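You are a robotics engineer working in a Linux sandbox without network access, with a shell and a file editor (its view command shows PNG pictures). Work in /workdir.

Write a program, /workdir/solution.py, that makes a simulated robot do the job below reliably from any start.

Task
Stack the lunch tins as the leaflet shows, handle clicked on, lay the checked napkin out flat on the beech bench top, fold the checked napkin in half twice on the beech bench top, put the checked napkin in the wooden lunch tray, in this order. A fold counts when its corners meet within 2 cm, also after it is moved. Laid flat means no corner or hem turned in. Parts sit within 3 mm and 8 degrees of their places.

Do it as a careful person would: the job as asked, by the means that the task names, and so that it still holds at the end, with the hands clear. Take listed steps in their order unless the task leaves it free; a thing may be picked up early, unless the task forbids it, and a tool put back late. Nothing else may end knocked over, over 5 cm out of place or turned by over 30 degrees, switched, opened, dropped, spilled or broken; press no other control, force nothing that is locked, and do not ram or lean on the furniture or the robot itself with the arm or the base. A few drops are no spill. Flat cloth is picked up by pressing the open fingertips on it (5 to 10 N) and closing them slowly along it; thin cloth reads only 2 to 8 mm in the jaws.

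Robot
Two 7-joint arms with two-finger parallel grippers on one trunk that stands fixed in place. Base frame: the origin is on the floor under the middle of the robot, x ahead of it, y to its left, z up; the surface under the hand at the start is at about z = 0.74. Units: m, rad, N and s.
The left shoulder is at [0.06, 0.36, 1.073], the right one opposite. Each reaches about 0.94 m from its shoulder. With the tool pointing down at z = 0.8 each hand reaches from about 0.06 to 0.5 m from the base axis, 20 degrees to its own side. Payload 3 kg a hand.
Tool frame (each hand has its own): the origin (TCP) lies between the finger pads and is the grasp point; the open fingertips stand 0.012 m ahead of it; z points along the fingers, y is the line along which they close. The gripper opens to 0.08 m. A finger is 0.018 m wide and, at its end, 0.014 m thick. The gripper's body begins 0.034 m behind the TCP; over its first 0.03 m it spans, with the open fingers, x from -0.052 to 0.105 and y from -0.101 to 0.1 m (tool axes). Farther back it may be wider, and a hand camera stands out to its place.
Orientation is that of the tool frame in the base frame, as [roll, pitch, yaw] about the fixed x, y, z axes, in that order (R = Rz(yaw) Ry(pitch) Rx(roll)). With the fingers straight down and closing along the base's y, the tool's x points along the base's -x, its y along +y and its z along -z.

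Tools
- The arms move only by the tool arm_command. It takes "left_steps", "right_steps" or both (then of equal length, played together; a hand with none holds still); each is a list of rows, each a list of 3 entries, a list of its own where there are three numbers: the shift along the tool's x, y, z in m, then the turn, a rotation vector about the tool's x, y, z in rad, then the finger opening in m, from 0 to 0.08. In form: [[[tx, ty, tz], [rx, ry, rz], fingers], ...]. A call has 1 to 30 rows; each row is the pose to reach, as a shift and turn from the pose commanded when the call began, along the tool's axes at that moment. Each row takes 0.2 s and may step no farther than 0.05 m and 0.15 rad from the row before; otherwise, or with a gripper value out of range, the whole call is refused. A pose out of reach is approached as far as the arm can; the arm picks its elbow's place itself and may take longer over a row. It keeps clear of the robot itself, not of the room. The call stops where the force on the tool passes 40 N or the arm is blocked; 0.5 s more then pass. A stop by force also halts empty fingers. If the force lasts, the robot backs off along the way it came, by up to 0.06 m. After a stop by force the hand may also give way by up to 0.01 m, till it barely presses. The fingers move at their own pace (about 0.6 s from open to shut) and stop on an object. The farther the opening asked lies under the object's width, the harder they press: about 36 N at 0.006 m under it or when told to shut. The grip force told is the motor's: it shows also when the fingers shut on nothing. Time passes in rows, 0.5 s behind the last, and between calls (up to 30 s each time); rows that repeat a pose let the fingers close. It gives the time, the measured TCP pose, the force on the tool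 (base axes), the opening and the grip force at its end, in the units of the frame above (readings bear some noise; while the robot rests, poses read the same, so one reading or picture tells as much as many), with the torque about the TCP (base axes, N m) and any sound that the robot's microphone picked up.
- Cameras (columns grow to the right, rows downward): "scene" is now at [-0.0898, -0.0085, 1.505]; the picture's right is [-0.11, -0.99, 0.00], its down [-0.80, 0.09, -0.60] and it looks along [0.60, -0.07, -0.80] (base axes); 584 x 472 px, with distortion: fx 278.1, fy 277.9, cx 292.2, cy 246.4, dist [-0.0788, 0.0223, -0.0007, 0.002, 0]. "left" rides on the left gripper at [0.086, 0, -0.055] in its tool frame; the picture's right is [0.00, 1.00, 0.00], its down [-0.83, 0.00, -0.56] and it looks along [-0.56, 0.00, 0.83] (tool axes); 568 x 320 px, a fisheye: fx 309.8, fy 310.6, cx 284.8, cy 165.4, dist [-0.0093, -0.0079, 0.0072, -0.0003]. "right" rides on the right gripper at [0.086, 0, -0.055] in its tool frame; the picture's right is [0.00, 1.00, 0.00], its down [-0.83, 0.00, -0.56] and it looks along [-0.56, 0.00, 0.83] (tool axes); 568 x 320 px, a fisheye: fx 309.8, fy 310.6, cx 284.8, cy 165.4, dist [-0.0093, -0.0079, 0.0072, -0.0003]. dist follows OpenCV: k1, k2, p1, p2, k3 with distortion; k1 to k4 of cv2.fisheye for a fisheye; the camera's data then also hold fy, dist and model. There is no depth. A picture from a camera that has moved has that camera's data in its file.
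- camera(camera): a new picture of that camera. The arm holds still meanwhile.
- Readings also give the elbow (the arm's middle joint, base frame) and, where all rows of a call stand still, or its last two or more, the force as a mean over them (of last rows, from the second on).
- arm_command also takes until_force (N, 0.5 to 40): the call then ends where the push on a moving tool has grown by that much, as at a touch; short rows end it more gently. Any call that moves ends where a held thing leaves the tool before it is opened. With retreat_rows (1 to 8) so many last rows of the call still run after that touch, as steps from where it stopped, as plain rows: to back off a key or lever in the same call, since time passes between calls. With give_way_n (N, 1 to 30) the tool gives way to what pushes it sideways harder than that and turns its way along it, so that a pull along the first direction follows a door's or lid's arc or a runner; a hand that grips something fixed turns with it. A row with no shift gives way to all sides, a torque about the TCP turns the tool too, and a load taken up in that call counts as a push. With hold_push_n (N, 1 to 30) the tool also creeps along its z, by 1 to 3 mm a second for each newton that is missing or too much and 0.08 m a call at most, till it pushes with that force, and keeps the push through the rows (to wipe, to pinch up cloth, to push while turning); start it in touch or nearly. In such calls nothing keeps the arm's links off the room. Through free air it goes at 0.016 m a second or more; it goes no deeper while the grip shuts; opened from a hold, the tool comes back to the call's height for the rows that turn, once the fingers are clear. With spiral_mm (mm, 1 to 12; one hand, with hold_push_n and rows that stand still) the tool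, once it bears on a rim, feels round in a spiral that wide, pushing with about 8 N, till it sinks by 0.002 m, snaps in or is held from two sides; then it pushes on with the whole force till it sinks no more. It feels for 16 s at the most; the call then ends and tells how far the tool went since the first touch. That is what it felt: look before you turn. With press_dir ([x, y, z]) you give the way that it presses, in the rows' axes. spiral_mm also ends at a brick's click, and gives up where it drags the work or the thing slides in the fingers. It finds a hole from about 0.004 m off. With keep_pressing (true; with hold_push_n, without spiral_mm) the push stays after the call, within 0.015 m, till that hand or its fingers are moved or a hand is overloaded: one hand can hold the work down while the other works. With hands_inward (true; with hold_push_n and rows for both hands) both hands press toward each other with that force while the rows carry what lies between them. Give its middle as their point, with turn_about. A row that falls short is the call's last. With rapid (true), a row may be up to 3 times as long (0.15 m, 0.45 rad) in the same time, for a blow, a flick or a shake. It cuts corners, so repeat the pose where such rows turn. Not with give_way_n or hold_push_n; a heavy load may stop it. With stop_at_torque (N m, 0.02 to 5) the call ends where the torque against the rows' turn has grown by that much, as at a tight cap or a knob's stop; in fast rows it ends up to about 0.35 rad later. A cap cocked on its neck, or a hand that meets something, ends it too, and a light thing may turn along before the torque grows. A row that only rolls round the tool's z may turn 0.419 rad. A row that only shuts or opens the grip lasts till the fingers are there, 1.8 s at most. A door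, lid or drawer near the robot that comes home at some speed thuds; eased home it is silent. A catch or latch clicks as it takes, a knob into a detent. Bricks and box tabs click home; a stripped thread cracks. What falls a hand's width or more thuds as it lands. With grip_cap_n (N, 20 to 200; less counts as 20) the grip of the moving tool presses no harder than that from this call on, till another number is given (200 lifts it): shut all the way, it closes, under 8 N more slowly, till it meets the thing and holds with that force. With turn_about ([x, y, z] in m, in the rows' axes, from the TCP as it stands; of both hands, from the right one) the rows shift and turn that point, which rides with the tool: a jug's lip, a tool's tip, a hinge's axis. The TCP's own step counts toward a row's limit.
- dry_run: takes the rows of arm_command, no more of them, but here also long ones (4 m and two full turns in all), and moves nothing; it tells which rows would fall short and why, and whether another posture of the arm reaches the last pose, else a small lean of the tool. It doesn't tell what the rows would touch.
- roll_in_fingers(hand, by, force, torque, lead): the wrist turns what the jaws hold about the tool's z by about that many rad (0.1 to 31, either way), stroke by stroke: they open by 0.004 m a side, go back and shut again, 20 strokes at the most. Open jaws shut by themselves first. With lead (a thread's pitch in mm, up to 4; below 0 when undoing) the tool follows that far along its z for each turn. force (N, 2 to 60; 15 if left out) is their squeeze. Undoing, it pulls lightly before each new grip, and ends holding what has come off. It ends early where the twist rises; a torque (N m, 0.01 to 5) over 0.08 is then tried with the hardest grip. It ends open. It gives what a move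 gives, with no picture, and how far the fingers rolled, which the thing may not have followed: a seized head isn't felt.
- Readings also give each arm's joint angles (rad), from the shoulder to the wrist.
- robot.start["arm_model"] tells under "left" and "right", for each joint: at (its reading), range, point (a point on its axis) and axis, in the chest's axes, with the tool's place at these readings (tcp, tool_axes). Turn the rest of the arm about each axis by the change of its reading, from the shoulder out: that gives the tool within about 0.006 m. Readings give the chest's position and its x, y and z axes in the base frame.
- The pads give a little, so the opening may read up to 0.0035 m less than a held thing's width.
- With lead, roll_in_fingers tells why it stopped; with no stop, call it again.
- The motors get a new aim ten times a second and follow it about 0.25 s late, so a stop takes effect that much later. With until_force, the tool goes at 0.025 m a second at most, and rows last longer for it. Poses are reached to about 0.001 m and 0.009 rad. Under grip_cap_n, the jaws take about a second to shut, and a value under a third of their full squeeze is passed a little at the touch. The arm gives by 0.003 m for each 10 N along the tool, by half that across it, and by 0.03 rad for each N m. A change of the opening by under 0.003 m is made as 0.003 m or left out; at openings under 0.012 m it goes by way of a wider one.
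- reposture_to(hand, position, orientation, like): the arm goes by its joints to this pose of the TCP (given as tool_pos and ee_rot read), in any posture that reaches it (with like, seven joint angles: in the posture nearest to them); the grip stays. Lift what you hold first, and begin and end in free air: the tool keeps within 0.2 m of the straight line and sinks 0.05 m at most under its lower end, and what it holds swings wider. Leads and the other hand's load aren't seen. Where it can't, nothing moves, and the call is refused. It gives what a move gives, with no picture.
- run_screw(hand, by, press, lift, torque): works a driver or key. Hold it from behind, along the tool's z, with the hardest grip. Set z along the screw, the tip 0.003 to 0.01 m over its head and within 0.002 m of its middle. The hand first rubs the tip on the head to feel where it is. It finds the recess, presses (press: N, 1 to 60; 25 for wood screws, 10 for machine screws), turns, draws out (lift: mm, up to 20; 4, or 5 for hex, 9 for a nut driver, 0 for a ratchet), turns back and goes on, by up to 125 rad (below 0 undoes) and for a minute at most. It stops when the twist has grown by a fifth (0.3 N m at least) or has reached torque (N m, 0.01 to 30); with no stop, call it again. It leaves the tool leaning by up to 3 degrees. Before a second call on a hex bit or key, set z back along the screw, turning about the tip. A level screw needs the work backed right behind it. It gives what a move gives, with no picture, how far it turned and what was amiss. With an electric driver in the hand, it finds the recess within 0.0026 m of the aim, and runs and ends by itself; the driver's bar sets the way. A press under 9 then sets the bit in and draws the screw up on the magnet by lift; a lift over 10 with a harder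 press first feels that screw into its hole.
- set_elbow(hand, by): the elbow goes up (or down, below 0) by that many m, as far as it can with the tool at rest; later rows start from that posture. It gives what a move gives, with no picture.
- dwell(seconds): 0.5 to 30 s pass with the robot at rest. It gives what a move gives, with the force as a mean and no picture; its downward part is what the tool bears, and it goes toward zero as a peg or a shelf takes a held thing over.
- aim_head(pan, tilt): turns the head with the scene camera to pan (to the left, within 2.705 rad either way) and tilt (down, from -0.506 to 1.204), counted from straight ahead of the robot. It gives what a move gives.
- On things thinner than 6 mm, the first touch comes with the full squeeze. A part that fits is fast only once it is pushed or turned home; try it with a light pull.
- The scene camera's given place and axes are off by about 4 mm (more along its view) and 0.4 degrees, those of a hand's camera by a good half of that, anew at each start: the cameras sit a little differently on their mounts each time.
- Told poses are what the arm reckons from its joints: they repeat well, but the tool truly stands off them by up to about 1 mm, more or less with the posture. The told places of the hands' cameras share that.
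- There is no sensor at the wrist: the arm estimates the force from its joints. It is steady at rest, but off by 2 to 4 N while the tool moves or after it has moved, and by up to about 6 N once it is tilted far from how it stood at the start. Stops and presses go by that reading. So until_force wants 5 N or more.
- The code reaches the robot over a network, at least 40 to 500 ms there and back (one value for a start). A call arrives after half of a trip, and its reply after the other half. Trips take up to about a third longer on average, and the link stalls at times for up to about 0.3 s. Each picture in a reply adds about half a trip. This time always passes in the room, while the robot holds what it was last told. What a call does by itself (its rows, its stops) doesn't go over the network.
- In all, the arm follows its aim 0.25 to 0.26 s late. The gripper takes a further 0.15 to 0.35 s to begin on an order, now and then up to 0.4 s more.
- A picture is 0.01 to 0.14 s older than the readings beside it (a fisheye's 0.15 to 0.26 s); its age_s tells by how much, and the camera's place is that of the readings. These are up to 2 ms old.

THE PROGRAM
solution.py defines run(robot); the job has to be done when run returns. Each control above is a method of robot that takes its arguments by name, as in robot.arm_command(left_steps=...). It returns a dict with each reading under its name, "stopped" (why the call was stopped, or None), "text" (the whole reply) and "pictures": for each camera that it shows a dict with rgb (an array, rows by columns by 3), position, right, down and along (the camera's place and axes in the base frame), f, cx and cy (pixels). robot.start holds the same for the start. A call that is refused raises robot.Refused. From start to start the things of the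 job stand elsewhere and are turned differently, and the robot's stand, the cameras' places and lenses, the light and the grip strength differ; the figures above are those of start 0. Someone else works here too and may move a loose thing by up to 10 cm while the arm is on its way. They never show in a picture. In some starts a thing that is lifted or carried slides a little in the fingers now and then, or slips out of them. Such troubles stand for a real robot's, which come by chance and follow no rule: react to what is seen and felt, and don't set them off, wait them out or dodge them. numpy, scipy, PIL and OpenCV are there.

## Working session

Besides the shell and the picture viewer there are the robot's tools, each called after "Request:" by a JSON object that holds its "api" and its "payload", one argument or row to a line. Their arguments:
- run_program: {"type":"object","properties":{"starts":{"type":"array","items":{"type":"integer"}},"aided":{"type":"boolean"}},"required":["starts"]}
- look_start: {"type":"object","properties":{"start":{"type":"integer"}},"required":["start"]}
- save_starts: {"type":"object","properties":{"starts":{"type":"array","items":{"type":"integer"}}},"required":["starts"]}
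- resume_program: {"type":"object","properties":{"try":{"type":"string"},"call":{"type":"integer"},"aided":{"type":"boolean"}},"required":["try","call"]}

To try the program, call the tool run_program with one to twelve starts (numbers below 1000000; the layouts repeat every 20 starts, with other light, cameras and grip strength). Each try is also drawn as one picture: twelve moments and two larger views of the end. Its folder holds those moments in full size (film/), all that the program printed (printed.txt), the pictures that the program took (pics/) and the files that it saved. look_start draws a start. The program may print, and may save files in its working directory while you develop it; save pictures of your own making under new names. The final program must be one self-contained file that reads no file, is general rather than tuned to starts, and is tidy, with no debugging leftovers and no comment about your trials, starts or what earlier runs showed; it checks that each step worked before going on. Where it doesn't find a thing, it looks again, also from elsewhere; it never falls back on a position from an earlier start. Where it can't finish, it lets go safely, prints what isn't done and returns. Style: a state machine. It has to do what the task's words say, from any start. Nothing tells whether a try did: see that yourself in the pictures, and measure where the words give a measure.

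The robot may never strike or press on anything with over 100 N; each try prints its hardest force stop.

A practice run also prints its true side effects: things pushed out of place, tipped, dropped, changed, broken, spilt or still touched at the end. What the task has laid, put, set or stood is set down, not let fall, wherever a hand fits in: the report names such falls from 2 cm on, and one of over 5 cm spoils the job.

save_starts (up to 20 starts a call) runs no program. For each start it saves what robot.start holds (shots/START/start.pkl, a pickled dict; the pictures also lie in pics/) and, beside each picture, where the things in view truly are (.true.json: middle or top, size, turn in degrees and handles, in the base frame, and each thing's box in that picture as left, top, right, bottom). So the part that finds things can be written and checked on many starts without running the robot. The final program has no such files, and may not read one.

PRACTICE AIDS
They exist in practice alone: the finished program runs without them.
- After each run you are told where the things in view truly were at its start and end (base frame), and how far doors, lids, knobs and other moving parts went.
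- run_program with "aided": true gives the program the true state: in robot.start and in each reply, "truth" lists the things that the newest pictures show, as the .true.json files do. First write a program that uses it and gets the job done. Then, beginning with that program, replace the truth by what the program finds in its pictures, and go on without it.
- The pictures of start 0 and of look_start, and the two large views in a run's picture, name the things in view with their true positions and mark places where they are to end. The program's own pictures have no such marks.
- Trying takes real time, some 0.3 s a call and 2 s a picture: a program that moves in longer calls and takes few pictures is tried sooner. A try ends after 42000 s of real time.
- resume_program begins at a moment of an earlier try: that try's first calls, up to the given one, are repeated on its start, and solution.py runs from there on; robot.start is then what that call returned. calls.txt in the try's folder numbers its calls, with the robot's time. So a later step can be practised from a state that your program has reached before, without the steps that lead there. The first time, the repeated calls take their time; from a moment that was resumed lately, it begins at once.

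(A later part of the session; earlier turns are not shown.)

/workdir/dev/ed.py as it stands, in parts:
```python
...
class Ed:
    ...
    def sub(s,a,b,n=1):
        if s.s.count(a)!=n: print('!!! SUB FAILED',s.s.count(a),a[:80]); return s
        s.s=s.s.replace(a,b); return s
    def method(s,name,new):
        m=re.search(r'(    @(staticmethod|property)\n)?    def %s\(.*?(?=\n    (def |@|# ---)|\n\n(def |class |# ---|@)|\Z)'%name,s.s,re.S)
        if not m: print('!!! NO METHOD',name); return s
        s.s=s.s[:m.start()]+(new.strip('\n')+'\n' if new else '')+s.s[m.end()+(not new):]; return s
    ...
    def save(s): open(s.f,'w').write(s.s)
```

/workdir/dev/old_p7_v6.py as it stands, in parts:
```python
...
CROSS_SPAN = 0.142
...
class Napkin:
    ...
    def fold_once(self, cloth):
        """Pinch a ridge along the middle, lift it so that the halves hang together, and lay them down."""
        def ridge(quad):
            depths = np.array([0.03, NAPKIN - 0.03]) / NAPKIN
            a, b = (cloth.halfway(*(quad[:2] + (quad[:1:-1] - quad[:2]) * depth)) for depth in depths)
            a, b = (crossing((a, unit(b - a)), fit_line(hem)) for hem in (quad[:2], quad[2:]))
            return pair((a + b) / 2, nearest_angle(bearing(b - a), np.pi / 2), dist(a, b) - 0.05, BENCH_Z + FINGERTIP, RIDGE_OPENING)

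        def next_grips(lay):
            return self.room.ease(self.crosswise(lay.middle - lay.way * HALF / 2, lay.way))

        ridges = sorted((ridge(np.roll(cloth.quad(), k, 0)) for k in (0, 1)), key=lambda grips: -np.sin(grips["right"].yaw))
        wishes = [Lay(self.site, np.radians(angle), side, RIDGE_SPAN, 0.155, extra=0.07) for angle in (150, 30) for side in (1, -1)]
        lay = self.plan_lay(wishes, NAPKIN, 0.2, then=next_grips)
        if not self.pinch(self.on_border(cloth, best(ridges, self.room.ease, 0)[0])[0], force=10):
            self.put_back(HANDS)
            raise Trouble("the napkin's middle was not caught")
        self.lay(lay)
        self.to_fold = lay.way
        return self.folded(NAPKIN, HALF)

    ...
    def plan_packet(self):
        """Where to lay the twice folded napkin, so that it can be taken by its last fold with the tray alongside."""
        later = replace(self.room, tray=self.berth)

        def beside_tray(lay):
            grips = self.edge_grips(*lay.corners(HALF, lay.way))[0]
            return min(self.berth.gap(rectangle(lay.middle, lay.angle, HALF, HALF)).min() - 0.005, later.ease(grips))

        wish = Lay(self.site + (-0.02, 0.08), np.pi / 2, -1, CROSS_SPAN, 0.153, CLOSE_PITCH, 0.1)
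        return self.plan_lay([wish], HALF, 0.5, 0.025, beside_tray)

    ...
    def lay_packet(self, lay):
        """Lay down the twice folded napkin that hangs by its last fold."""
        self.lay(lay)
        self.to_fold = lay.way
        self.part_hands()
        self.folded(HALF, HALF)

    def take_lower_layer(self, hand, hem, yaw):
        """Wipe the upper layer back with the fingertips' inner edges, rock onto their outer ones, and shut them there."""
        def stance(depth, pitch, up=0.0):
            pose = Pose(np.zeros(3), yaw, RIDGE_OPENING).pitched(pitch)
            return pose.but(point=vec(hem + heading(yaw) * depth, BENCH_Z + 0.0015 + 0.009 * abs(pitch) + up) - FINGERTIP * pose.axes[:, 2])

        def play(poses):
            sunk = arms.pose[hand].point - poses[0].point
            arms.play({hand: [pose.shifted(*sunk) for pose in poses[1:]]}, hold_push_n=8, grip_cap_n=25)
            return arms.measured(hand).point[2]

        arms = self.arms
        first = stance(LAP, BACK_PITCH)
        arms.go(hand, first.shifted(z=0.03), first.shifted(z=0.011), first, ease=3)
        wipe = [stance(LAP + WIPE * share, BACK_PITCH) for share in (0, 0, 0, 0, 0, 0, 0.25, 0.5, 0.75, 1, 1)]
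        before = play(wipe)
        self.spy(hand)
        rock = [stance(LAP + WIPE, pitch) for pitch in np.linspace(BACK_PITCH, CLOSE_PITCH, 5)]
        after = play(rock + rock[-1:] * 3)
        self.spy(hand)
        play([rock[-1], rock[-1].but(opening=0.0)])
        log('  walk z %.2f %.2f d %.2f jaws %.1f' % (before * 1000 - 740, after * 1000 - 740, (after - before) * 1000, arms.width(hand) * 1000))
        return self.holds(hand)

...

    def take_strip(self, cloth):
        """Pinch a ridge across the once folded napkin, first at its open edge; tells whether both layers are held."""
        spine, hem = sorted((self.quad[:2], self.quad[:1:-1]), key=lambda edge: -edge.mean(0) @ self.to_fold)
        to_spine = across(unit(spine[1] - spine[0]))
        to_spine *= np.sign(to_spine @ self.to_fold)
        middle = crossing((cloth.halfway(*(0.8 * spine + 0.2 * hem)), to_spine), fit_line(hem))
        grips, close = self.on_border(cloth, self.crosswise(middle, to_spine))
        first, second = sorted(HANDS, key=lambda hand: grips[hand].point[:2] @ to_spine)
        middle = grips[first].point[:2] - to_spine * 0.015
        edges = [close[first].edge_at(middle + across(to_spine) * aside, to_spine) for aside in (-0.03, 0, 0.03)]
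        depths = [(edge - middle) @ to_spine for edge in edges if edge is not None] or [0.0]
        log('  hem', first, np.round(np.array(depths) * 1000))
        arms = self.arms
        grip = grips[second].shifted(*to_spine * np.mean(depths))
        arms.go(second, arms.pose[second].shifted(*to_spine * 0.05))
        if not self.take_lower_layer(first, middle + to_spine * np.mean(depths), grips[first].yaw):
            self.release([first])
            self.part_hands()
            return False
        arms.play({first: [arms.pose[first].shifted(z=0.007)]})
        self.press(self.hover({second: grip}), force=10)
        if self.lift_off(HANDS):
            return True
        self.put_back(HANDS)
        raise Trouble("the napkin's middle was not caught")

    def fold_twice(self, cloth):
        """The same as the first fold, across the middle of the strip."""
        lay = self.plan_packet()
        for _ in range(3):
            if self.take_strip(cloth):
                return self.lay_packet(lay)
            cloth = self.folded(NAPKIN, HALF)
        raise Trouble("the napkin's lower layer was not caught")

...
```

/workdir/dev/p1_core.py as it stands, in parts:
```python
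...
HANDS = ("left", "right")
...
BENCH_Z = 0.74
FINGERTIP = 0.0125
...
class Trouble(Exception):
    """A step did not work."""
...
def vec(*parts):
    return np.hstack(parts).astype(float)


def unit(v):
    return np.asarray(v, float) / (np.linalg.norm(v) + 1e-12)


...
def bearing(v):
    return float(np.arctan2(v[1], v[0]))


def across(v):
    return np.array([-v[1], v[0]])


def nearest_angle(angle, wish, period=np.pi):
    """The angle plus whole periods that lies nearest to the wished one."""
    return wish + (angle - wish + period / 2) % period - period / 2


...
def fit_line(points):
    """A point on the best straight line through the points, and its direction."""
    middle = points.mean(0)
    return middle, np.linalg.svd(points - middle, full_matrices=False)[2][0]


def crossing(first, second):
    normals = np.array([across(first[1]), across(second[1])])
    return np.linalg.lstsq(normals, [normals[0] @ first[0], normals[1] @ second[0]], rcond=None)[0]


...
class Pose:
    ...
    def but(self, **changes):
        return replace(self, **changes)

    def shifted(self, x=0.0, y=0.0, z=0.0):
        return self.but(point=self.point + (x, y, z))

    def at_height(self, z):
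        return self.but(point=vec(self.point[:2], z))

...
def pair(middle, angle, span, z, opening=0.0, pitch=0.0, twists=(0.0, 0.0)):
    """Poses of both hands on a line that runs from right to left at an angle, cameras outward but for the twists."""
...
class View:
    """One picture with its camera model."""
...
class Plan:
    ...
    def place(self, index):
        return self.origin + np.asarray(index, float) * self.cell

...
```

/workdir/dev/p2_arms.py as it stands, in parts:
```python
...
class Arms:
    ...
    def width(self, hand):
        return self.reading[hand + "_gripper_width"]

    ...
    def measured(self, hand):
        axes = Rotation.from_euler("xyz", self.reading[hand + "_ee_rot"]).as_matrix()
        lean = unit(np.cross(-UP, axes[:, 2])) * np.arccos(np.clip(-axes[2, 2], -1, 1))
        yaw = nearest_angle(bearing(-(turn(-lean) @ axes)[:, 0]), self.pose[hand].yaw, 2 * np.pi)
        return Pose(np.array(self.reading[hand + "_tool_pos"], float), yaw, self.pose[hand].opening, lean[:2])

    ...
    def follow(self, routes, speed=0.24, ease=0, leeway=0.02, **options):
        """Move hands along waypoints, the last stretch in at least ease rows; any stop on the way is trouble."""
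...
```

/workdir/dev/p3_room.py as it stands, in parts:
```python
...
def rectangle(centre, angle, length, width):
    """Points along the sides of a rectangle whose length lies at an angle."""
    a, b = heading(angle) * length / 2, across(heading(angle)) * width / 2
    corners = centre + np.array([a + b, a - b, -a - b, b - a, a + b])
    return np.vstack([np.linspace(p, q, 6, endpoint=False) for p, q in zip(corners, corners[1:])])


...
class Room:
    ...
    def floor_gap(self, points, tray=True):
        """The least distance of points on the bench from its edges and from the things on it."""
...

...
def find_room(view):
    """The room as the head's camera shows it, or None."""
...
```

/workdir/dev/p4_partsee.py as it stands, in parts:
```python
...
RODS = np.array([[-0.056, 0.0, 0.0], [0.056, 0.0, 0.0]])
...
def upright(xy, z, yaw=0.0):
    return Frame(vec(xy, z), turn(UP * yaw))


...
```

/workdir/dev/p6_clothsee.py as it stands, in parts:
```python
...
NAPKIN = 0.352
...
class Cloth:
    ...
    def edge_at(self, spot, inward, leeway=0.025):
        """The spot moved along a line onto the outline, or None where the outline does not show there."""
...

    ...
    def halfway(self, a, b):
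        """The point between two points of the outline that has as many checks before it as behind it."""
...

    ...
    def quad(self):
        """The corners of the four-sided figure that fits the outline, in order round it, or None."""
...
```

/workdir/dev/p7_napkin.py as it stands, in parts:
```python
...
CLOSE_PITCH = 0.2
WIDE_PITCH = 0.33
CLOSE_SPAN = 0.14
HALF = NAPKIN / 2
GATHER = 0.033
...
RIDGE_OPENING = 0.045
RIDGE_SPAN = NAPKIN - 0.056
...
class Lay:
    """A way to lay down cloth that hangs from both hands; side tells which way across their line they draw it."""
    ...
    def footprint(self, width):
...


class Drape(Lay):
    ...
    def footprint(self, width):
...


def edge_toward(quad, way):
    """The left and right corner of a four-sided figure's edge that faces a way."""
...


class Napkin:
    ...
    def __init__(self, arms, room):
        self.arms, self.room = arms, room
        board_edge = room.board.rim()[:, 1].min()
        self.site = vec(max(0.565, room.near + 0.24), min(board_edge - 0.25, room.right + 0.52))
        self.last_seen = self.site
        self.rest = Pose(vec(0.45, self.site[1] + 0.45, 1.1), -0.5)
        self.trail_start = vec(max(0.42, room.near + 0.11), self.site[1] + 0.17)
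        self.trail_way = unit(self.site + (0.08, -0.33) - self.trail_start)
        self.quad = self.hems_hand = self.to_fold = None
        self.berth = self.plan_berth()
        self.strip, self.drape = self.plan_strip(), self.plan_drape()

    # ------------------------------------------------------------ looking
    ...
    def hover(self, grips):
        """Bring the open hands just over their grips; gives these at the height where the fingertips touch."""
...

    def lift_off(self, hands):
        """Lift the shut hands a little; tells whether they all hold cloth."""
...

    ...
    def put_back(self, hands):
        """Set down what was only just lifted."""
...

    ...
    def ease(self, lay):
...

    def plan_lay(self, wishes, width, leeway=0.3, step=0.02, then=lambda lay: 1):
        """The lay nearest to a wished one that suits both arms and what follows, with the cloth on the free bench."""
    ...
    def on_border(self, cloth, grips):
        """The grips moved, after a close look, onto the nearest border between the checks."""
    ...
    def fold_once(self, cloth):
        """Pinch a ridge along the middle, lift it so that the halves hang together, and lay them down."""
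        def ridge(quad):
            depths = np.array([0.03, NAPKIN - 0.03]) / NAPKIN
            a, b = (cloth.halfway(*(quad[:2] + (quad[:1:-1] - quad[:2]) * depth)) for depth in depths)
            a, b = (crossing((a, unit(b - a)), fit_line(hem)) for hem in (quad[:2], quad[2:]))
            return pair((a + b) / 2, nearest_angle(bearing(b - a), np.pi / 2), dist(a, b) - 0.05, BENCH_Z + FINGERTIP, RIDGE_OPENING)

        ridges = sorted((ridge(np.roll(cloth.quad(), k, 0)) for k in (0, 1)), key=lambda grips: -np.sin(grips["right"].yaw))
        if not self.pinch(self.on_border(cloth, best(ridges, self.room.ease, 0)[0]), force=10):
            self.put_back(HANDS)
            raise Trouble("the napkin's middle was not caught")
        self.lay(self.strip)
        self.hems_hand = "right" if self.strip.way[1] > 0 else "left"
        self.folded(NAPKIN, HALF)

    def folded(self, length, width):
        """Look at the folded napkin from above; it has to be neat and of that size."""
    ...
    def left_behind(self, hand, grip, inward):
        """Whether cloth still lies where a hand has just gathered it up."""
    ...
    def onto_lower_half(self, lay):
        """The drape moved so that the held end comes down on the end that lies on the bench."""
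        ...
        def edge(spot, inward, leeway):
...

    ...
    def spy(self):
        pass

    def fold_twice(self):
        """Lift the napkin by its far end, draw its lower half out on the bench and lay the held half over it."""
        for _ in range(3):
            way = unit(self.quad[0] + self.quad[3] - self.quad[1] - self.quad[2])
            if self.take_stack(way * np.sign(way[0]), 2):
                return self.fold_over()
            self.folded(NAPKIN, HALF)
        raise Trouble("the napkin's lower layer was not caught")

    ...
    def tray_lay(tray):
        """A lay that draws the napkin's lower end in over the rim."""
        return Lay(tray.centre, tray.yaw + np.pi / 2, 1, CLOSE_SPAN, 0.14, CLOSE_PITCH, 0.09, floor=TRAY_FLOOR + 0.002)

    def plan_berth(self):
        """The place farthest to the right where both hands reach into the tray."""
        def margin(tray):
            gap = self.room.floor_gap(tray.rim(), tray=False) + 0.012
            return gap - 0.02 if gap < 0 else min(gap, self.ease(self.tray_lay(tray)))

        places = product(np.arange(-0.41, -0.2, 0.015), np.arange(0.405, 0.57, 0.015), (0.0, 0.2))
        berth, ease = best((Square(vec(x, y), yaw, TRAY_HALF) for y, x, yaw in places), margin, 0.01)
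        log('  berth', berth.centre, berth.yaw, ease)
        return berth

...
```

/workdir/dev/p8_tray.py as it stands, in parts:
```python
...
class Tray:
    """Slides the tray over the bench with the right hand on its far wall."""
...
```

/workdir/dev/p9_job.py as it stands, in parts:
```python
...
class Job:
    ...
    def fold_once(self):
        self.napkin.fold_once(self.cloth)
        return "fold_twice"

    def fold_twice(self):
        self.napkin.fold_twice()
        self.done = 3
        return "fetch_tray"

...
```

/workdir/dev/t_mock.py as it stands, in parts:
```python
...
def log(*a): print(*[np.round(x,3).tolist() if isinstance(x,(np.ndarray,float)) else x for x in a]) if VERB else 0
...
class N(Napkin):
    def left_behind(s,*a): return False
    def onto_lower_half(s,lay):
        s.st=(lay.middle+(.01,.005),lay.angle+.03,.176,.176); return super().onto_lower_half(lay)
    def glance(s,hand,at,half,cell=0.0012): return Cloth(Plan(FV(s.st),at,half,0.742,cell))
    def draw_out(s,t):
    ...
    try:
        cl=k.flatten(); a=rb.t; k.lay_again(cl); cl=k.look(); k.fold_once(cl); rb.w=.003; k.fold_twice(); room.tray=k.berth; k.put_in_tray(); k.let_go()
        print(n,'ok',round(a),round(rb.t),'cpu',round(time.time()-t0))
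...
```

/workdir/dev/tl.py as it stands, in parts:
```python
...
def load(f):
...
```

```bash
cd /workdir/dev; diff <(sed -n '1,/def on_border/p' old_p7_v6.py) <(sed -n '1,/def on_border/p' p7_napkin.py) | grep -E '^<' | cut -c1-170; sed -n '/def part_hands/,$p' old_p7_v6.py; diff old_p9_v7.py p9_job.py; cat ed.py
```

```text
< CLOSE_SPAN = 0.13
< PACKET_GATHER = 0.037
< PACKET_ROLL = 0.0018
< CROSS_SPAN = 0.142
< WIPE = 0.016
< LAP = 0.001
< BACK_PITCH = -0.2
<     def corners(self, width, way):
<         """The left and right corner of the laid cloth's edge that faces a way."""
<         return edge_toward(rectangle(self.middle, self.angle, width, self.length + GATHER)[::6], way)
<         self.to_fold = self.quad = None
<     def hem_grip(self, hand, spot, inward, yaw, gather=GATHER, thickness=0.0012):
<     def edge_grips(self, left, right, cloths=None):
<         edge, length = unit(right.tip - left.tip), dist(right.tip, left.tip)
<         span, pitch, *fold = (length - 0.032, 0.0) if length > 0.25 else (CLOSE_SPAN, CLOSE_PITCH, PACKET_GATHER, PACKET_ROLL)
<         for hand, pose in pair((left.tip + right.tip) / 2, bearing(-edge), span, 0).items():
<             grips[hand] = self.hem_grip(hand, pose.point[:2] if spot is None else spot, inward, pose.yaw, *fold).pitched(pitch)
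<     def take_edge(self, left, right, least=ONE_LAYER):
<         """Both hands take an edge after a close look at its ends; gives the side it faces, or 0 if they missed."""
<         grips = self.edge_grips(left, right)[0]
<         apart = 0.05 * (dist(left.tip, right.tip) < 0.25)
<         self.arms.travel({hand: grip.shifted(*-apart * heading(grip.yaw), 0.12) for hand, grip in grips.items()}, self.room)
<         grips, inward, side = self.edge_grips(*corners, dict(zip(HANDS, cloths)))
<         if self.pinch(grips, inward) and all(self.holds(hand, least) for hand in HANDS):
<                 side = self.take_edge(*ends)
    def part_hands(self):
        apart = unit(self.arms.pose["left"].point - self.arms.pose["right"].point)[:2] * 0.04
        raised = {hand: self.arms.pose[hand].shifted(z=0.1) for hand in HANDS}
        self.arms.follow({hand: [pose, pose.shifted(*SIDE[hand] * apart, 0.02)] for hand, pose in raised.items()}, leeway=0.2)

    # ------------------------------------------------------------ into the tray

    @staticmethod
    def tray_lay(tray):
        """A lay that draws the napkin's lower end in over the rim."""
        return Lay(tray.centre, tray.yaw + np.pi / 2, -1, CLOSE_SPAN, 0.14, CLOSE_PITCH, 0.09, floor=TRAY_FLOOR + 0.002)

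    def plan_berth(self):
        """The place farthest to the right where both hands reach into the tray."""
        def margin(tray):
            gap = self.room.floor_gap(tray.rim(), tray=False) + 0.012
            return gap - 0.02 if gap < 0 else min(gap, self.ease(self.tray_lay(tray)))

        places = product(np.arange(-0.4, -0.2, 0.015), np.arange(0.44, 0.57, 0.015), (0.0, 0.2))
        berth, ease = best((Square(vec(x, y), yaw, TRAY_HALF) for y, x, yaw in places), margin, 0.01)
        log('  berth', berth.centre, berth.yaw, ease)
        return berth

    def put_in_tray(self):
        self.last_seen = self.quad.mean(0)
        for _ in range(3):
            self.folded(HALF, HALF)
            if self.take_edge(*edge_toward(self.quad, self.to_fold), TWO_LAYERS):
                return self.lay_packet(self.tray_lay(self.room.tray))
            self.part_hands()
        raise Trouble("the folded napkin was not caught")

    def check_in_tray(self):
        self.last_seen = self.room.tray.centre
        self.folded(HALF, HALF)
        if self.room.tray.gap(self.quad).max() > 0:
            raise Trouble("the napkin is not inside the tray")
import re
class Ed:
    def __init__(s,f): s.f='/workdir/dev/'+f; s.s=open(s.f).read()
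    def sub(s,a,b,n=1):
        if s.s.count(a)!=n: print('!!! SUB FAILED',s.s.count(a),a[:80]); return s
        s.s=s.s.replace(a,b); return s
    def method(s,name,new):
        m=re.search(r'(    @(staticmethod|property)\n)?    def %s\(.*?(?=\n    (def |@|# ---)|\n\n(def |class |# ---|@)|\Z)'%name,s.s,re.S)
        if not m: print('!!! NO METHOD',name); return s
        s.s=s.s[:m.start()]+(new.strip('\n')+'\n' if new else '')+s.s[m.end()+(not new):]; return s
    def func(s,name,new):
        m=re.search(r'^def %s\(.*?(?=\n\n(def |class |# ---|@)|\Z)'%name,s.s,re.S|re.M)
        s.s=s.s[:m.start()]+new.strip('\n')+'\n'+s.s[m.end():]; return s
    def save(s): open(s.f,'w').write(s.s)
```

```bash
cd /workdir/dev; cat p5_tins.py
```

```text
# ---------------------------------------------------------------- stacking the tins

CARRY_Z = 0.97
GENTLY = 0.06


@dataclass(frozen=True)
class Part:
    """How a part looks and is held; its frame is foot above the board when it lies there, and level when stacked."""
    name: str
    shape: np.ndarray
    foot: float
    level: float
    hold: tuple
    opening: float
    thickness: float


GREEN = Part("green", TIN, 0.04, 0.04, (0, 0.0467, -0.007), 0.026, 0.0036)
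YELLOW = replace(GREEN, name="yellow", foot=0.045, level=0.08)
RED = replace(YELLOW, name="red", level=0.12)
COVER = Part("lid", LID, 0.009, 0.123, (0, 0, 0.018), 0.04, 0.017)
GRIP = Part("handle", HANDLE, 0.016, 0.162, (0, 0, -0.001), 0.045, 0.017)
PARTS = GREEN, YELLOW, RED, COVER, GRIP


class Tins:
    """Builds the stack on the carrier with the left hand."""

    def __init__(self, arms, room):
        self.arms, self.room = arms, room
        self.furniture = room.posts
        self.top = 0
        self.base = None
        self.camera_error = np.zeros(3)
        self.rough = {}
        self.misses = []
        self.carrying = None

    # ------------------------------------------------------------ looking

    def fly(self, pose):
        """Up to a safe height, across and down."""
        ends = self.arms.pose["left"], pose
        high = [self.outward(p.at_height(max(p.point[2], CARRY_Z))) for p in ends]
        self.arms.go("left", ends[0].shifted(z=0.05 * (ends[0].point[2] < 0.9)), *high, pose)

    @staticmethod
    def outward(pose):
        """The pose moved away from the shoulder as far as the arm needs to be at ease."""
        way = (pose.point - SHOULDER["left"])[:2]
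        return pose.shifted(*unit(way) * max(0.34 - np.linalg.norm(way), 0))

    def look_from(self, pose):
        self.fly(self.outward(pose.but(opening=OPEN)))
        return Edges(self.arms.look("left"))

    def find(self, edges, part, near, half, stacked=False):
        """A part that lies loose, or on top of the stack, round a place; tins go by colour unless the place is narrow."""
        z = BOARD_Z + (part.level if stacked else part.foot)
        if part is COVER:
            found = find_lids(edges, near, half + 0.03, z, 0.26 if half < 0.05 else 0.42)
        elif part is GRIP:
            levels = [(z, -1, 0.005)] + [(z - 0.011, -0.02, 1)] * (not stacked)
            found = [(strength, frame) for level, least, most in levels
                     for strength, frame in find_handles(edges, near, half + 0.07, level)
                     if stacked or least < self.room.board.gap(frame.point[:2]) < most]
            found = [frame for _, frame in sorted(found, key=lambda entry: -entry[0])]
        else:
            found = [rim for rim in find_rims(edges, near, half + 0.06, z)
                     if half < 0.05 or wall_colour(edges.view, rim) == part.name]
        others = self.furniture if stacked else self.room.posts
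        found = [frame for frame in found if dist(frame.point[:2], near) < half and abs(frame.point[2] - z) < 0.021
                 and frame.point[0] > self.room.near
                 and np.linalg.norm(others[:, :2] - frame.point[:2], axis=1).min(initial=1) > 0.03]
        if not found:
            return None
        frame = min(found, key=lambda frame: sum(dist(frame.point, miss) < 0.02 for miss in self.misses))
        if part is GRIP or part is COVER and not stacked:
            return frame
        marks = rods(part.level) if stacked else EYELETS
        unmoved = stacked and self.base and dist(frame.point[:2], self.base.point[:2]) < 0.005
        frame = Frame(frame.point, self.base.axes) if unmoved else edges.turned(marks, frame)
        return edges.fit(np.vstack([LID if part is COVER else RIM, marks]), frame, STANDING, 3)

    def search(self, parts, stacked=False):
        """Look over the board from one side after another till one of the parts shows."""
        board = self.room.board.centre
        for yaw, back in ((-1.57, 0.19), (-2.6, 0.1), (-0.4, 0.1), (-1.57, 0.05)):
            edges = self.look_from(Pose(vec(board - heading(yaw) * back + (0.03, 0), 1.07), yaw))
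            self.rough = {part.name: self.find(edges, part, board, 0.38) for part in PARTS[self.top + 1:]}
            for part in parts:
                frame = self.find(edges, part, board, 0.38, True) if stacked else self.rough.pop(part.name)
                if frame:
                    return frame
        raise Trouble(f"the {parts[-1].name} part is not to be seen")

    def survey(self):
        """Find the stack and see how far it has grown, with the camera turned as it is when a part is put on."""
        tops = range(min(self.top + 1, len(PARTS) - 1) if self.base else 0, -1, -1)
        for attempt in range(4):
            place = self.base if self.base and not attempt else self.search([PARTS[k] for k in tops], True)
            yaw = nearest_angle(place.yaw, -np.pi / 2)
            edges = self.look_from(self.grip(RED, place, yaw).at_height(max(0.96, BOARD_Z + PARTS[tops[0]].level + 0.07)))
            for top in tops:
                frame = self.find(edges, PARTS[top], place.point[:2], 0.03, True)
                if frame:
                    self.top, self.base = top, frame.moved(-UP * PARTS[top].level, np.zeros(3))
                    posts = [vec(end[:2], 0.008, BOARD_Z + ROD_TOP + 0.005) for end in self.base.place(RODS)]
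                    posts.append(vec(frame.point[:2], TIN_RADIUS, BOARD_Z + PARTS[top].level + 0.003))
                    self.room.posts = np.vstack([self.furniture, *posts])
                    log('  survey', top, self.base.point * 1000, np.degrees(self.base.yaw))
                    return
        raise Trouble("the stack is not to be seen")

    def locate(self, part):
        """A loose part as seen from close by, and the edges in that picture."""
        for _ in range(4):
            rough = self.rough.pop(part.name, None) or self.search([part])
            over = self.easiest_grip(part, rough)
            edges = self.look_from(over.at_height(0.9 if self.room.clearance(over.at_height(0.9)) > 0.03 else 0.94))
            frame = self.find(edges, part, rough.point[:2], 0.03)
            if frame:
                log('  located', part.name, frame.point * 1000, np.degrees(frame.yaw), np.degrees(over.yaw))
                return frame, edges
            self.misses.append(rough.point)
        raise Trouble(f"the {part.name} part does not stay in view")

    def in_hand(self, edges, part):
        """The held part's frame, or None if it has slid or turned too far; a held tin also shows the camera's error."""
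        shape, expected = part.shape, self.in_jaws(part)
        if part is not GRIP:
            foot = ring(-(0.002 if part is COVER else 0.0395) * UP, TIN_RADIUS, 0, 0, 120)
            eye = (edges.view.place - expected.point) @ expected.axes
            shape = np.vstack([shape, foot[foot[:, :2] @ eye[:2] > TIN_RADIUS ** 2]])
        starts = [expected.moved(expected.axes @ (self.camera_error + (x, 0, z)), np.zeros(3))
                  for x, z in ((0, 0), (-0.004, 0), (0.004, 0), (0, -0.004), (0, 0.004))]
        if part is COVER:
            held = edges.fit(shape, starts[0], (0.003, 0.003, 0.001, 0.003, 0.003, 1e-5))
            log('  held', (held.point - starts[0].point) * 1000, edges.strength(shape, held))
            return held if edges.strength(shape, held) > 0.19 else None
        held = max((edges.fit(shape, start, HELD, 10) for start in starts), key=lambda frame: edges.strength(shape, frame))
        holes = (SOCKETS if part is GRIP else EYELETS)[:24]
        log('  held', np.round((held.point - starts[0].point) * 1000, 1), np.round(np.degrees(Rotation.from_matrix(held.axes @ expected.axes.T).as_rotvec()), 1), edges.strength(shape, held), edges.strength(holes, held, 1.5))
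        if min(edges.strength(shape, held), edges.strength(holes, held, 1.5)) < 0.42 or held.axes[2, 2] < np.cos(0.1):
            return None
        self.camera_error = (held.point - expected.point) @ expected.axes * (0, 1, 1)
        return held

    def stack_stands_below(self, edges, part, held):
        """Whether the stack still shows in its place behind the held part."""
        half = (0.064, 0.011, 0) if part is GRIP else (0.05, 0.05, 0)
        rim = ring(0, 1, 0, 0, 24)[:, :3] * half
        edges.view.hide(held.place(np.vstack([rim, rim - UP * part.foot])))
        top = PARTS[self.top]
        shape = np.vstack([LID if top is COVER else RIM, rods(top.level)])
        expected = self.base.moved(UP * top.level, np.zeros(3))
        seen = edges.fit(shape, expected, (0.02, 0.02, 1e-5, 1e-5, 1e-5, 0.02), 4)
        log('  below', (seen.point - expected.point) * 1000, edges.strength(shape, seen))
        return edges.strength(shape, seen) > 0.28 and dist(seen.point, expected.point) < 0.004

    # ------------------------------------------------------------ moving parts

    @staticmethod
    def grip(part, frame, yaw):
        """The pose in which the hand holds a part."""
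        return Pose(upright(frame.point[:2], frame.point[2], yaw).place(part.hold), yaw, part.opening)

    def grip_margin(self, grip, tins=()):
        """How far a hand stays from its limits, from the stack, and its outer finger from other tins."""
        return min(self.room.clearance(grip) - 0.01, self.room.ease({"left": grip}) + 0.06,
                   *(dist(grip.point[:2], tin.point[:2]) - TIN_RADIUS - 0.026 for tin in tins), 1)

    def easiest_grip(self, part, frame, tins=()):
        """In line with the part's holes where there is room for that."""
        yaw = nearest_angle(frame.yaw, -np.pi / 2)
        yaws = yaw + np.pi * np.array([0, 1, -1])
        if part is COVER:
            yaws = -np.pi / 2 + np.array([0, -0.6, -1.2, -1.6, 0.6, 1.2, 2, 3])
        elif part is not GRIP:
            yaws = np.hstack([yaws + twist for twist in (0, -0.5, 0.5, -0.9, 0.9)])
        return best((self.grip(part, frame, yaw) for yaw in yaws), lambda grip: self.grip_margin(grip, tins), 0.003)[0]

    def holds(self, part):
        return self.arms.pose["left"].opening == 0 and abs(self.arms.width("left") - part.thickness) < 0.0015 + 0.15 * part.thickness

    def lower(self, pose, z, force=7, speed=0.05):
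        """Down till the hand meets something; gives the height where it did, or that of the end of the way."""
        self.arms.play(self.arms.rows({"left": [pose.at_height(z)]}, speed), until_force=force)
        return self.arms.measured("left").point[2]

    def let_go(self, part):
        pose = self.arms.pose["left"].but(opening=part.thickness + 0.016)
        self.arms.play({"left": [pose] * 3})
        self.carrying = None
        self.arms.go("left", pose.shifted(z=0.015), pose.shifted(z=0.05))

    def pick(self, part, frame, grip):
        """Take a part; tells whether the jaws have it."""
        arms = self.arms
        grip = grip.at_height(BOARD_Z + part.foot + part.hold[2])
        arms.go("left", grip.at_height(arms.pose["left"].point[2]))
        arms.go("left", grip.shifted(z=0.024), speed=GENTLY)
        on_bench = self.room.board.gap(frame.point[:2]) > -0.04 and (part is GRIP or frame.point[2] < BOARD_Z + part.foot - 0.006)
        z = self.lower(grip, grip.point[2] - (BOARD_Z - BENCH_Z) * on_bench, 8, 0.017 if part is GRIP else 0.05)
        if z > grip.point[2] + 0.004:
            arms.go("left", grip.shifted(z=0.05))
            return False
        grip = grip.at_height(z + 0.0025 * bool(arms.reading["stopped"]))
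        arms.play({"left": [grip, grip.but(opening=0.0)]}, grip_cap_n=60)
        log('  jaws', arms.width("left"), z)
        if not self.holds(part):
            self.let_go(part)
            return False
        self.carrying = part, nearest_angle(grip.yaw - frame.yaw, 0)
        return True

    def in_jaws(self, part):
        """Where a part is if it sits in the jaws as it should."""
        pose = self.arms.measured("left")
        axes = pose.axes * (-1, 1, -1)
        return Frame(pose.point - axes @ part.hold, axes)

    def set_down(self):
        """Put what the hand has on the freest place of the board, turned so that it is easy to take."""
        part, twist = self.carrying
        if self.holds(part):
            board, way = self.room.board, heading(self.room.board.yaw)
            others = [frame for frame in (self.base, *self.rough.values()) if frame]
            places = [upright(board.centre + way * a + across(way) * b, BOARD_Z + part.foot, -np.pi / 2)
                      for a, b in product(np.linspace(-0.09, 0.09, 7), repeat=2)]
            yaws = (-2.7, -2.7) if part is COVER else (twist - np.pi / 2, -np.pi / 2)
            place = max(places, key=lambda place: min(
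                *(self.grip_margin(self.grip(part, place, yaw)) for yaw in yaws),
                *(dist(place.point[:2], other.point[:2]) - 0.125 for other in others)))
            grip = self.grip(part, place, yaws[0]).but(opening=0.0)
            self.fly(grip.at_height(CARRY_Z))
            self.lower(grip, grip.point[2] - 0.015, 8)
            self.rough[part.name] = self.in_jaws(part)
        self.let_go(part)

    def roll_handle(self):
        """Tip the handle that was just set down over by a quarter turn, with one fingertip pressed on its top."""
        arms = self.arms
        way = -across(heading(arms.pose["left"].yaw))
        start = arms.pose["left"].but(opening=0.04).shifted(*-way * 0.021).at_height(BOARD_Z + 0.018 + FINGERTIP)
        arms.go("left", start.at_height(arms.pose["left"].point[2]), start.shifted(z=0.02), start.shifted(z=0.002), ease=4)
        start = arms.pose["left"]
        arms.play({"left": [start] * 4 + [start.shifted(*way * by) for by in np.linspace(0.002, 0.022, 11)]}, hold_push_n=7)
        log('  rolled', arms.pose["left"].point[2] - BOARD_Z - FINGERTIP, arms.force("left"))
        arms.go("left", arms.pose["left"].shifted(*way * 0.008, 0.01), arms.pose["left"].shifted(*way * 0.012, 0.05), speed=GENTLY)

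    def over_seat(self, part, held):
        """The pose of the hand that puts the held part upright on its seat."""
        pose = self.arms.measured("left")
        twist = nearest_angle(self.base.yaw, -np.pi / 2) - pose.yaw
        if part is not COVER:
            twist = nearest_angle(self.base.yaw - held.yaw, twist)
        goal = pose.but(yaw=pose.yaw + twist, lean=(0.0, 0.0), opening=0.0)
        goal = goal.but(lean=np.cross(held.carried(pose, goal).axes[:, 2], UP)[:2])
        return goal.shifted(*self.base.point + UP * part.level - held.carried(pose, goal).point)

    def press_home(self, part):
        """Press the lid or the handle in, feeling round for the seat where it stays high; tells whether it went home."""
        arms = self.arms
        for attempt in range(3):
            high = self.in_jaws(part).point[2] > BOARD_Z + part.level + 0.005
            options = {"spiral_mm": 3} if high or attempt == 2 else {}
            arms.play({"left": [arms.pose["left"]] * 8}, hold_push_n=30, **options)
            log('  press', arms.heard[:6], self.in_jaws(part).point[2] - BOARD_Z - part.level, arms.force("left"), [l for l in arms.reading["text"].split('\n') if 'piral' in l or 'felt' in l or 'touch' in l] if options else '')
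            if "snap" in arms.heard or part is COVER and self.in_jaws(part).point[2] < BOARD_Z + part.level + 0.001:
                return True
        return False

    def put_on(self, part):
        """Bring the held part over the stack, see how it sits in the jaws, and lower it; tells whether it went home."""
        arms = self.arms
        clear = ROD_TOP + 0.012 + part.foot - part.level
        self.fly(self.over_seat(part, self.in_jaws(part)).shifted(z=clear))
        for _ in range(3):
            edges = Edges(arms.look("left"))
            held = self.holds(part) and self.in_hand(edges, part)
            if not held or not self.stack_stands_below(edges, part, held):
                return False
            seat = self.over_seat(part, held)
            entry = seat.shifted(z=0.02 if part is COVER else max(ROD_TOP + 0.02 - part.level, 0.02))
            arms.go("left", seat.shifted(z=clear), entry, entry, speed=GENTLY)
            arms.heard = ""
            z = self.lower(seat, seat.point[2] - 0.008)
            log('  down', (z - seat.point[2]) * 1000, self.in_jaws(part).point[2] - BOARD_Z - part.level)
            if arms.reading["stopped"] and z < seat.point[2] + (0.017 if part is GRIP else 0.007) and self.holds(part):
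                if part.shape is TIN or self.press_home(part) or part is COVER:
                    self.let_go(part)
                    return True
            arms.go("left", arms.pose["left"].at_height(seat.point[2] + clear), speed=GENTLY)
        return False

    def add(self):
        """One try at putting the next part on the stack; one that lies badly for it is first laid out better."""
        part = PARTS[self.top + 1]
        frame, edges = self.locate(part)
        tins = [rim for rim in find_rims(edges, frame.point[:2], 0.17, BOARD_Z + RED.foot) if dist(rim.point, frame.point) > 0.05]
        if not self.pick(part, frame, self.easiest_grip(part, frame, tins)):
            self.misses.append(frame.point)
        elif part is GRIP and not lies_upright(edges.view, frame):
            self.set_down()
            self.roll_handle()
        elif part.shape is TIN and abs(self.carrying[1]) > 0.1 or not self.put_on(part):
            self.set_down()
```

```bash
cd /workdir/dev; cp old_p7_v6.py p7_napkin.py; python - <<'E'
from ed import Ed
e=Ed('p7_napkin.py')
e.sub("CLOSE_SPAN = 0.13\n","CLOSE_SPAN = 0.14\n")
e.sub("CROSS_SPAN = 0.142\nWIPE = 0.016\nLAP = 0.001\nBACK_PITCH = -0.2\n","HUMP_DRAG = 0.05\n")
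e.sub("PACKET_ROLL = 0.0018","PACKET_ROLL = 0.0022")
e.method('crosswise','''
    @staticmethod
    def crosswise(hem, to_spine):
        """Grips across the once folded napkin, from a point of its open edge."""
        angle = nearest_angle(bearing(to_spine), np.pi / 2)
        return pair(hem + to_spine * (0.018 + CLOSE_SPAN / 2), angle, CLOSE_SPAN, BENCH_Z + FINGERTIP, RIDGE_OPENING, CLOSE_PITCH)

    def plan_strip(self):
        """Where to lay the once folded napkin, so that both hands can take it across its middle and drag it."""
        def crosswise_ease(lay):
            dragged = rectangle(lay.middle + lay.way * HUMP_DRAG, lay.angle, NAPKIN - 0.04, HALF)
            return min(self.room.floor_gap(dragged), *(
                self.room.ease(self.crosswise(lay.middle + lay.way * (drag - HALF / 2), lay.way)) for drag in (0, HUMP_DRAG)))

        wishes = [Lay(self.site, np.radians(angle), side, RIDGE_SPAN, 0.155, extra=0.07) for angle in (150, 30) for side in (1, -1)]
        return self.plan_lay(wishes, NAPKIN, 0.2, then=crosswise_ease)
''')
e.sub('''        def next_grips(lay):
            return self.room.ease(self.crosswise(lay.middle - lay.way * HALF / 2, lay.way))

''','')
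e.sub('''        wishes = [Lay(self.site, np.radians(angle), side, RIDGE_SPAN, 0.155, extra=0.07) for angle in (150, 30) for side in (1, -1)]
        lay = self.plan_lay(wishes, NAPKIN, 0.2, then=next_grips)
''','')
e.sub('''        self.lay(lay)
        self.to_fold = lay.way
        return self.folded(NAPKIN, HALF)''','''        self.lay(self.strip)
        return self.folded(NAPKIN, HALF)''')
e.sub("        self.berth = self.plan_berth()\n","        self.berth = self.plan_berth()\n        self.strip, self.packet = self.plan_strip(), self.plan_packet()\n")
e.sub("self.to_fold = self.quad = None","self.quad = None")
e.sub("np.pi / 2, -1, CROSS_SPAN, 0.153","np.pi / 2, 1, CLOSE_SPAN, 0.153")
e.sub("        self.to_fold = lay.way\n","")
e.sub("edge_toward(self.quad, self.to_fold)","edge_toward(self.quad, self.packet.way)")
e.sub("tray.yaw + np.pi / 2, -1, CLOSE_SPAN","tray.yaw + np.pi / 2, 1, CLOSE_SPAN")
e.sub("np.arange(-0.4, -0.2, 0.015), np.arange(0.44, 0.57, 0.015)","np.arange(-0.41, -0.2, 0.015), np.arange(0.405, 0.57, 0.015)")
e.method('take_lower_layer','''
    def raise_hump(self, grips, hem_hand, to_spine):
        """Get both layers into the hand at the open edge, where a pinch alone would take the upper one only.

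        That hand pushes up a small hump and hovers astride it. The other one pinches the fold and drags it away,
        which makes the hump grow in both layers till the jaws can shut on it.
        """
        arms = self.arms
        grips = self.hover(grips)
        arms.follow({hand: [grip.shifted(z=0.011), grip] for hand, grip in grips.items()}, ease=3)
        arms.play({hand: [grip] * 5 + [grip.but(opening=0.036)] * 8 if hand == hem_hand else [grip] * 8 + [grip.but(opening=0.0)] * 5
                   for hand, grip in grips.items()}, hold_push_n=8, grip_cap_n=25)
        self.spy(hem_hand)
        z = arms.measured(hem_hand).point[2]
        raised = {hand: arms.pose[hand].at_height(z + (0.004 if hand == hem_hand else 0.01)) for hand in HANDS}
        astride = {**raised, hem_hand: raised[hem_hand].but(opening=0.05)}
        arms.follow({hand: [raised[hand]] * 2 + [astride[hand]] * 2 + [astride[hand].shifted(*to_spine * HUMP_DRAG)]
                     for hand in HANDS}, speed=0.08)
        self.spy(hem_hand)
        arms.play({hem_hand: [arms.pose[hem_hand].but(opening=0.0)]})
        log('  jaws', [round(arms.width(h) * 1000, 1) for h in HANDS], hem_hand)
''')
e.method('take_strip','''
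    def take_strip(self, cloth):
        """Both hands take the once folded napkin by a ridge across its middle."""
        spine, hem = sorted((self.quad[:2], self.quad[:1:-1]), key=lambda edge: -edge.mean(0) @ self.strip.way)
        to_spine = across(unit(spine[1] - spine[0]))
        to_spine *= np.sign(to_spine @ self.strip.way)
        middle = crossing((cloth.halfway(*(0.8 * spine + 0.2 * hem)), to_spine), fit_line(hem))
        grips, close = self.on_border(cloth, self.crosswise(middle, to_spine))
        hem_hand = min(HANDS, key=lambda hand: grips[hand].point[:2] @ to_spine)
        middle = grips[hem_hand].point[:2] - to_spine * 0.018
        edges = [close[hem_hand].edge_at(middle + across(to_spine) * aside, to_spine) for aside in (-0.03, 0, 0.03)]
        depth = np.mean([(edge - middle) @ to_spine for edge in edges if edge is not None] or [0.0])
        log('  hem', hem_hand, round(depth * 1000))
        self.raise_hump({hand: grip.shifted(*to_spine * depth) for hand, grip in grips.items()}, hem_hand, to_spine)
        lifted = self.lift_off(HANDS)
        self.spy(hem_hand)
        if not lifted:
            self.put_back(HANDS)
            raise Trouble("the napkin's middle was not caught")
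''')
e.method('fold_twice','''
    def fold_twice(self, cloth):
        """The same as the first fold, across the middle of the strip."""
        self.take_strip(cloth)
        self.lay_packet(self.packet)
''')
e.save()
e=Ed('p9_job.py')
e.sub("        self.napkin.fold_once(self.cloth)\n","        self.cloth = self.napkin.fold_once(self.cloth)\n")
e.sub("self.napkin.fold_twice()","self.napkin.fold_twice(self.cloth)")
e.save()
e=Ed('t_mock.py')
e.sub("k.fold_once(cl); rb.w=.003; k.fold_twice();","cl=k.fold_once(cl); rb.w=.003; k.fold_twice(cl);")
e.sub("    def left_behind(s,*a): return False\n","    def spy(s,h): pass\n")
e.sub("""    def onto_lower_half(s,lay):
        s.st=(lay.middle+(.01,.005),lay.angle+.03,.176,.176); return super().onto_lower_half(lay)
""","")
e.save()
E
grep -n "CROSS_SPAN\|to_fold" p7_napkin.py p9_job.py; for g in 0,1,2,3,4 5,6,7,8,9 10,11,12,13,14 15,16,17,18,19; do (python t_mock.py $g v | grep -E "plan|berth|^[0-9]" | awk '/berth/{n=0} {n++; if(n<=3 || /^[0-9]/) printf "%s |", $0; if(/^[0-9]/) print ""}' > /tmp/m_$g.txt) & done; wait; cat /tmp/m_0,* /tmp/m_5,* /tmp/m_10,* /tmp/m_15,* | sed 's/  */ /g'
```

```text
 berth [0.405, -0.41] 0.2 0.011 | plan [0.525, -0.068] 150.0 -1 0.022 | plan [0.545, -0.068] 118.648 1 0.023 |0 ok 69 188 cpu 12 |
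 berth [0.435, -0.41] 0.0 0.011 | plan [0.645, -0.044] 161.459 1 0.006 | plan [0.545, -0.049] 104.324 1 0.02 |1 ok 69 189 cpu 10 |
 berth [0.51, -0.41] 0.2 0.01 | plan [0.64, -0.12] 155.73 1 -0.026 | plan [0.485, -0.095] 90.0 1 0.015 |2 ok 69 190 cpu 21 |
 berth [0.42, -0.41] 0.0 0.011 | plan [0.565, -0.068] 150.0 -1 0.022 | plan [0.545, -0.048] 90.0 1 0.032 |3 ok 68 185 cpu 8 |
 berth [0.48, -0.41] 0.2 0.011 | plan [0.605, -0.14] 155.73 1 0.002 | plan [0.57, -0.145] 104.324 1 0.015 |4 ok 69 188 cpu 15 |
 berth [0.465, -0.395] 0.0 0.011 | plan [0.565, -0.088] 161.459 1 0.003 | plan [0.595, -0.088] 61.352 1 0.017 |5 ok 68 186 cpu 15 |
 berth [0.435, -0.41] 0.0 0.011 | plan [0.585, -0.004] 155.73 1 0.006 | plan [0.52, -0.009] 90.0 1 0.022 |6 ok 69 189 cpu 9 |
 berth [0.42, -0.41] 0.0 0.013 | plan [0.605, -0.148] 138.541 -1 0.016 | plan [0.62, -0.128] 118.648 1 0.02 |7 ok 68 188 cpu 17 |
 berth [0.465, -0.38] 0.0 0.011 | plan [0.612, -0.132] 144.27 -1 0.016 | plan [0.627, -0.082] 118.648 1 0.019 |8 ok 69 191 cpu 15 |
 berth [0.495, -0.41] 0.2 0.011 | plan [0.648, -0.14] 150.0 1 0.002 | plan [0.548, -0.145] 104.324 1 0.019 |9 ok 68 187 cpu 8 |
 berth [0.435, -0.38] 0.0 0.016 | plan [0.545, -0.04] 150.0 -1 0.028 | plan [0.545, -0.04] 75.676 1 0.023 |10 ok 69 185 cpu 16 |
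 berth [0.405, -0.41] 0.2 0.011 | plan [0.505, -0.084] 24.27 -1 0.007 | plan [0.495, -0.084] 75.676 1 0.02 |11 ok 69 156 cpu 20 |
 berth [0.465, -0.38] 0.0 0.011 | plan [0.652, -0.072] 161.459 1 -0.008 | plan [0.477, -0.022] 90.0 1 0.024 |12 ok 69 187 cpu 7 |
 berth [0.435, -0.38] 0.0 0.013 | plan [0.525, -0.108] 30.0 -1 0.022 | plan [0.545, -0.088] 61.352 1 0.021 |13 ok 69 185 cpu 14 |
 berth [0.435, -0.41] 0.0 0.011 | plan [0.565, -0.056] 150.0 -1 0.02 | plan [0.545, -0.061] 90.0 1 0.027 |14 ok 68 186 cpu 8 |
 berth [0.42, -0.41] 0.0 0.011 | plan [0.605, 0.032] 155.73 -1 0.006 | plan [0.545, 0.007] 90.0 1 0.021 |15 ok 70 188 cpu 14 |
 berth [0.51, -0.395] 0.2 0.011 | plan [0.648, -0.128] 161.459 1 -0.019 | plan [0.498, -0.128] 118.648 1 0.018 |16 ok 68 189 cpu 9 |
 berth [0.465, -0.395] 0.0 0.011 | plan [0.648, -0.08] 161.459 1 -0.011 | plan [0.448, -0.055] 90.0 1 0.023 |17 ok 68 187 cpu 7 |
 berth [0.405, -0.41] 0.2 0.012 | plan [0.525, -0.216] 138.541 1 0.007 | plan [0.645, -0.151] 90.0 1 0.013 |18 ok 70 189 cpu 31 |
 berth [0.45, -0.41] 0.0 0.011 | plan [0.625, -0.024] 41.459 -1 0.016 | plan [0.545, 0.001] 104.324 1 0.027 |19 ok 68 187 cpu 7 |
```

```bash
cd /workdir/dev; cat > t_strip.py <<'E'
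from tl import *
import tl,time,json
tl.log=lambda *a:0
def setup(n):
    st=pickle.load(open('../shots/%d/start.pkl'%n,'rb'))
    room=find_room(View(st['pictures']['scene'])); T={t['name']:t for t in json.load(open(glob.glob('../shots/%d/pics/*scene*.true.json'%n)[0]))['things']}
    c=T['green lunch carrier']; b=upright(c['centre'][:2],.752,np.radians(c['yaw']))
    room.posts=np.vstack([room.posts]+[vec(e[:2],.008,.914) for e in b.place(RODS)]+[vec(b.point[:2],.048,.917)])
    room.tray=Tray(None,room).parking
    return room
class N(Napkin):
    def plan_berth(s): pass
    def plan_strip(s): pass
    def plan_packet(s): pass
if __name__=='__main__':
  for n in map(int,sys.argv[1].split(',')):
    room=setup(n); k=N(None,room); out=[]
    for ang in (20,35,50,65,115,130,145,160):
      for side in (1,-1):
        bst=(-1,)
        for x,y in product(np.arange(-4,5)*.025,np.arange(-4,5)*.025):
            lay=Lay(k.site+(x,y),np.radians(ang),side,RIDGE_SPAN,0.155,extra=0.07)
            g=room.floor_gap(lay.footprint(NAPKIN))-.02
            if g<bst[0]: continue
            d=room.floor_gap(rectangle(lay.middle + lay.way * HUMP_DRAG, lay.angle, NAPKIN - 0.04, HALF))
            c=[room.ease(k.crosswise(lay.middle + lay.way * (drag - HALF / 2), lay.way)) for drag in (0, HUMP_DRAG)]
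            if min(d,*c)<bst[0]: continue
            m=(g+.02,d,*c,k.ease(lay)); 
            if min(m)>bst[0]: bst=(min(m),ang,side,x,y,m)
        if len(bst)>1: out.append(bst)
    print(n,k.site.round(3),round(room.near,3))
    for b in sorted(out,reverse=True)[:3]: print('   ',round(b[0]*1000),b[1:3],np.round(b[3:5],3),np.int32(np.array(b[5])*1000))
E
for n in 2 12 16 17 4 9; do python t_strip.py $n > /tmp/s_$n.txt & done; wait; cat /tmp/s_{2,12,16,17,4,9}.txt
```

```text
2 [ 0.58 -0.2 ] 0.34
    17 (50, 1) [0.    0.075] [41 28 18 26 16]
    8 (35, 1) [-0.025  0.075] [16  8 32 20  8]
    6 (130, 1) [-0.025  0.   ] [ 6  9 30 36 26]
12 [ 0.572 -0.152] 0.332
    33 (130, 1) [0. 0.] [54 34 46 56 33]
    30 (115, 1) [0.    0.025] [80 49 29 35 33]
    27 (145, 1) [ 0.    -0.025] [41 27 59 26 28]
16 [ 0.568 -0.208] 0.328
    23 (115, 1) [-0.025  0.025] [42 24 23 23 32]
    17 (145, 1) [0. 0.] [41 33 43 37 16]
    15 (130, 1) [0. 0.] [54 34 15 22 33]
17 [ 0.568 -0.16 ] 0.328
    26 (145, 1) [ 0.    -0.025] [41 27 57 26 25]
    24 (115, 1) [-0.025  0.   ] [51 24 35 30 33]
    22 (130, -1) [0.025 0.025] [26 46 39 24 22]
4 [ 0.565 -0.2  ] 0.284
    28 (130, 1) [-0.025  0.   ] [47 46 41 27 33]
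    21 (145, 1) [-0.05  0.  ] [32 24 59 28 20]
    15 (50, 1) [-0.025  0.05 ] [42 29 15 24 21]
9 [ 0.568 -0.2  ] 0.328
    20 (130, 1) [0. 0.] [54 34 20 27 33]
    20 (145, 1) [0. 0.] [41 33 48 42 19]
    12 (115, 1) [-0.025  0.   ] [55 24 12 18 33]
```

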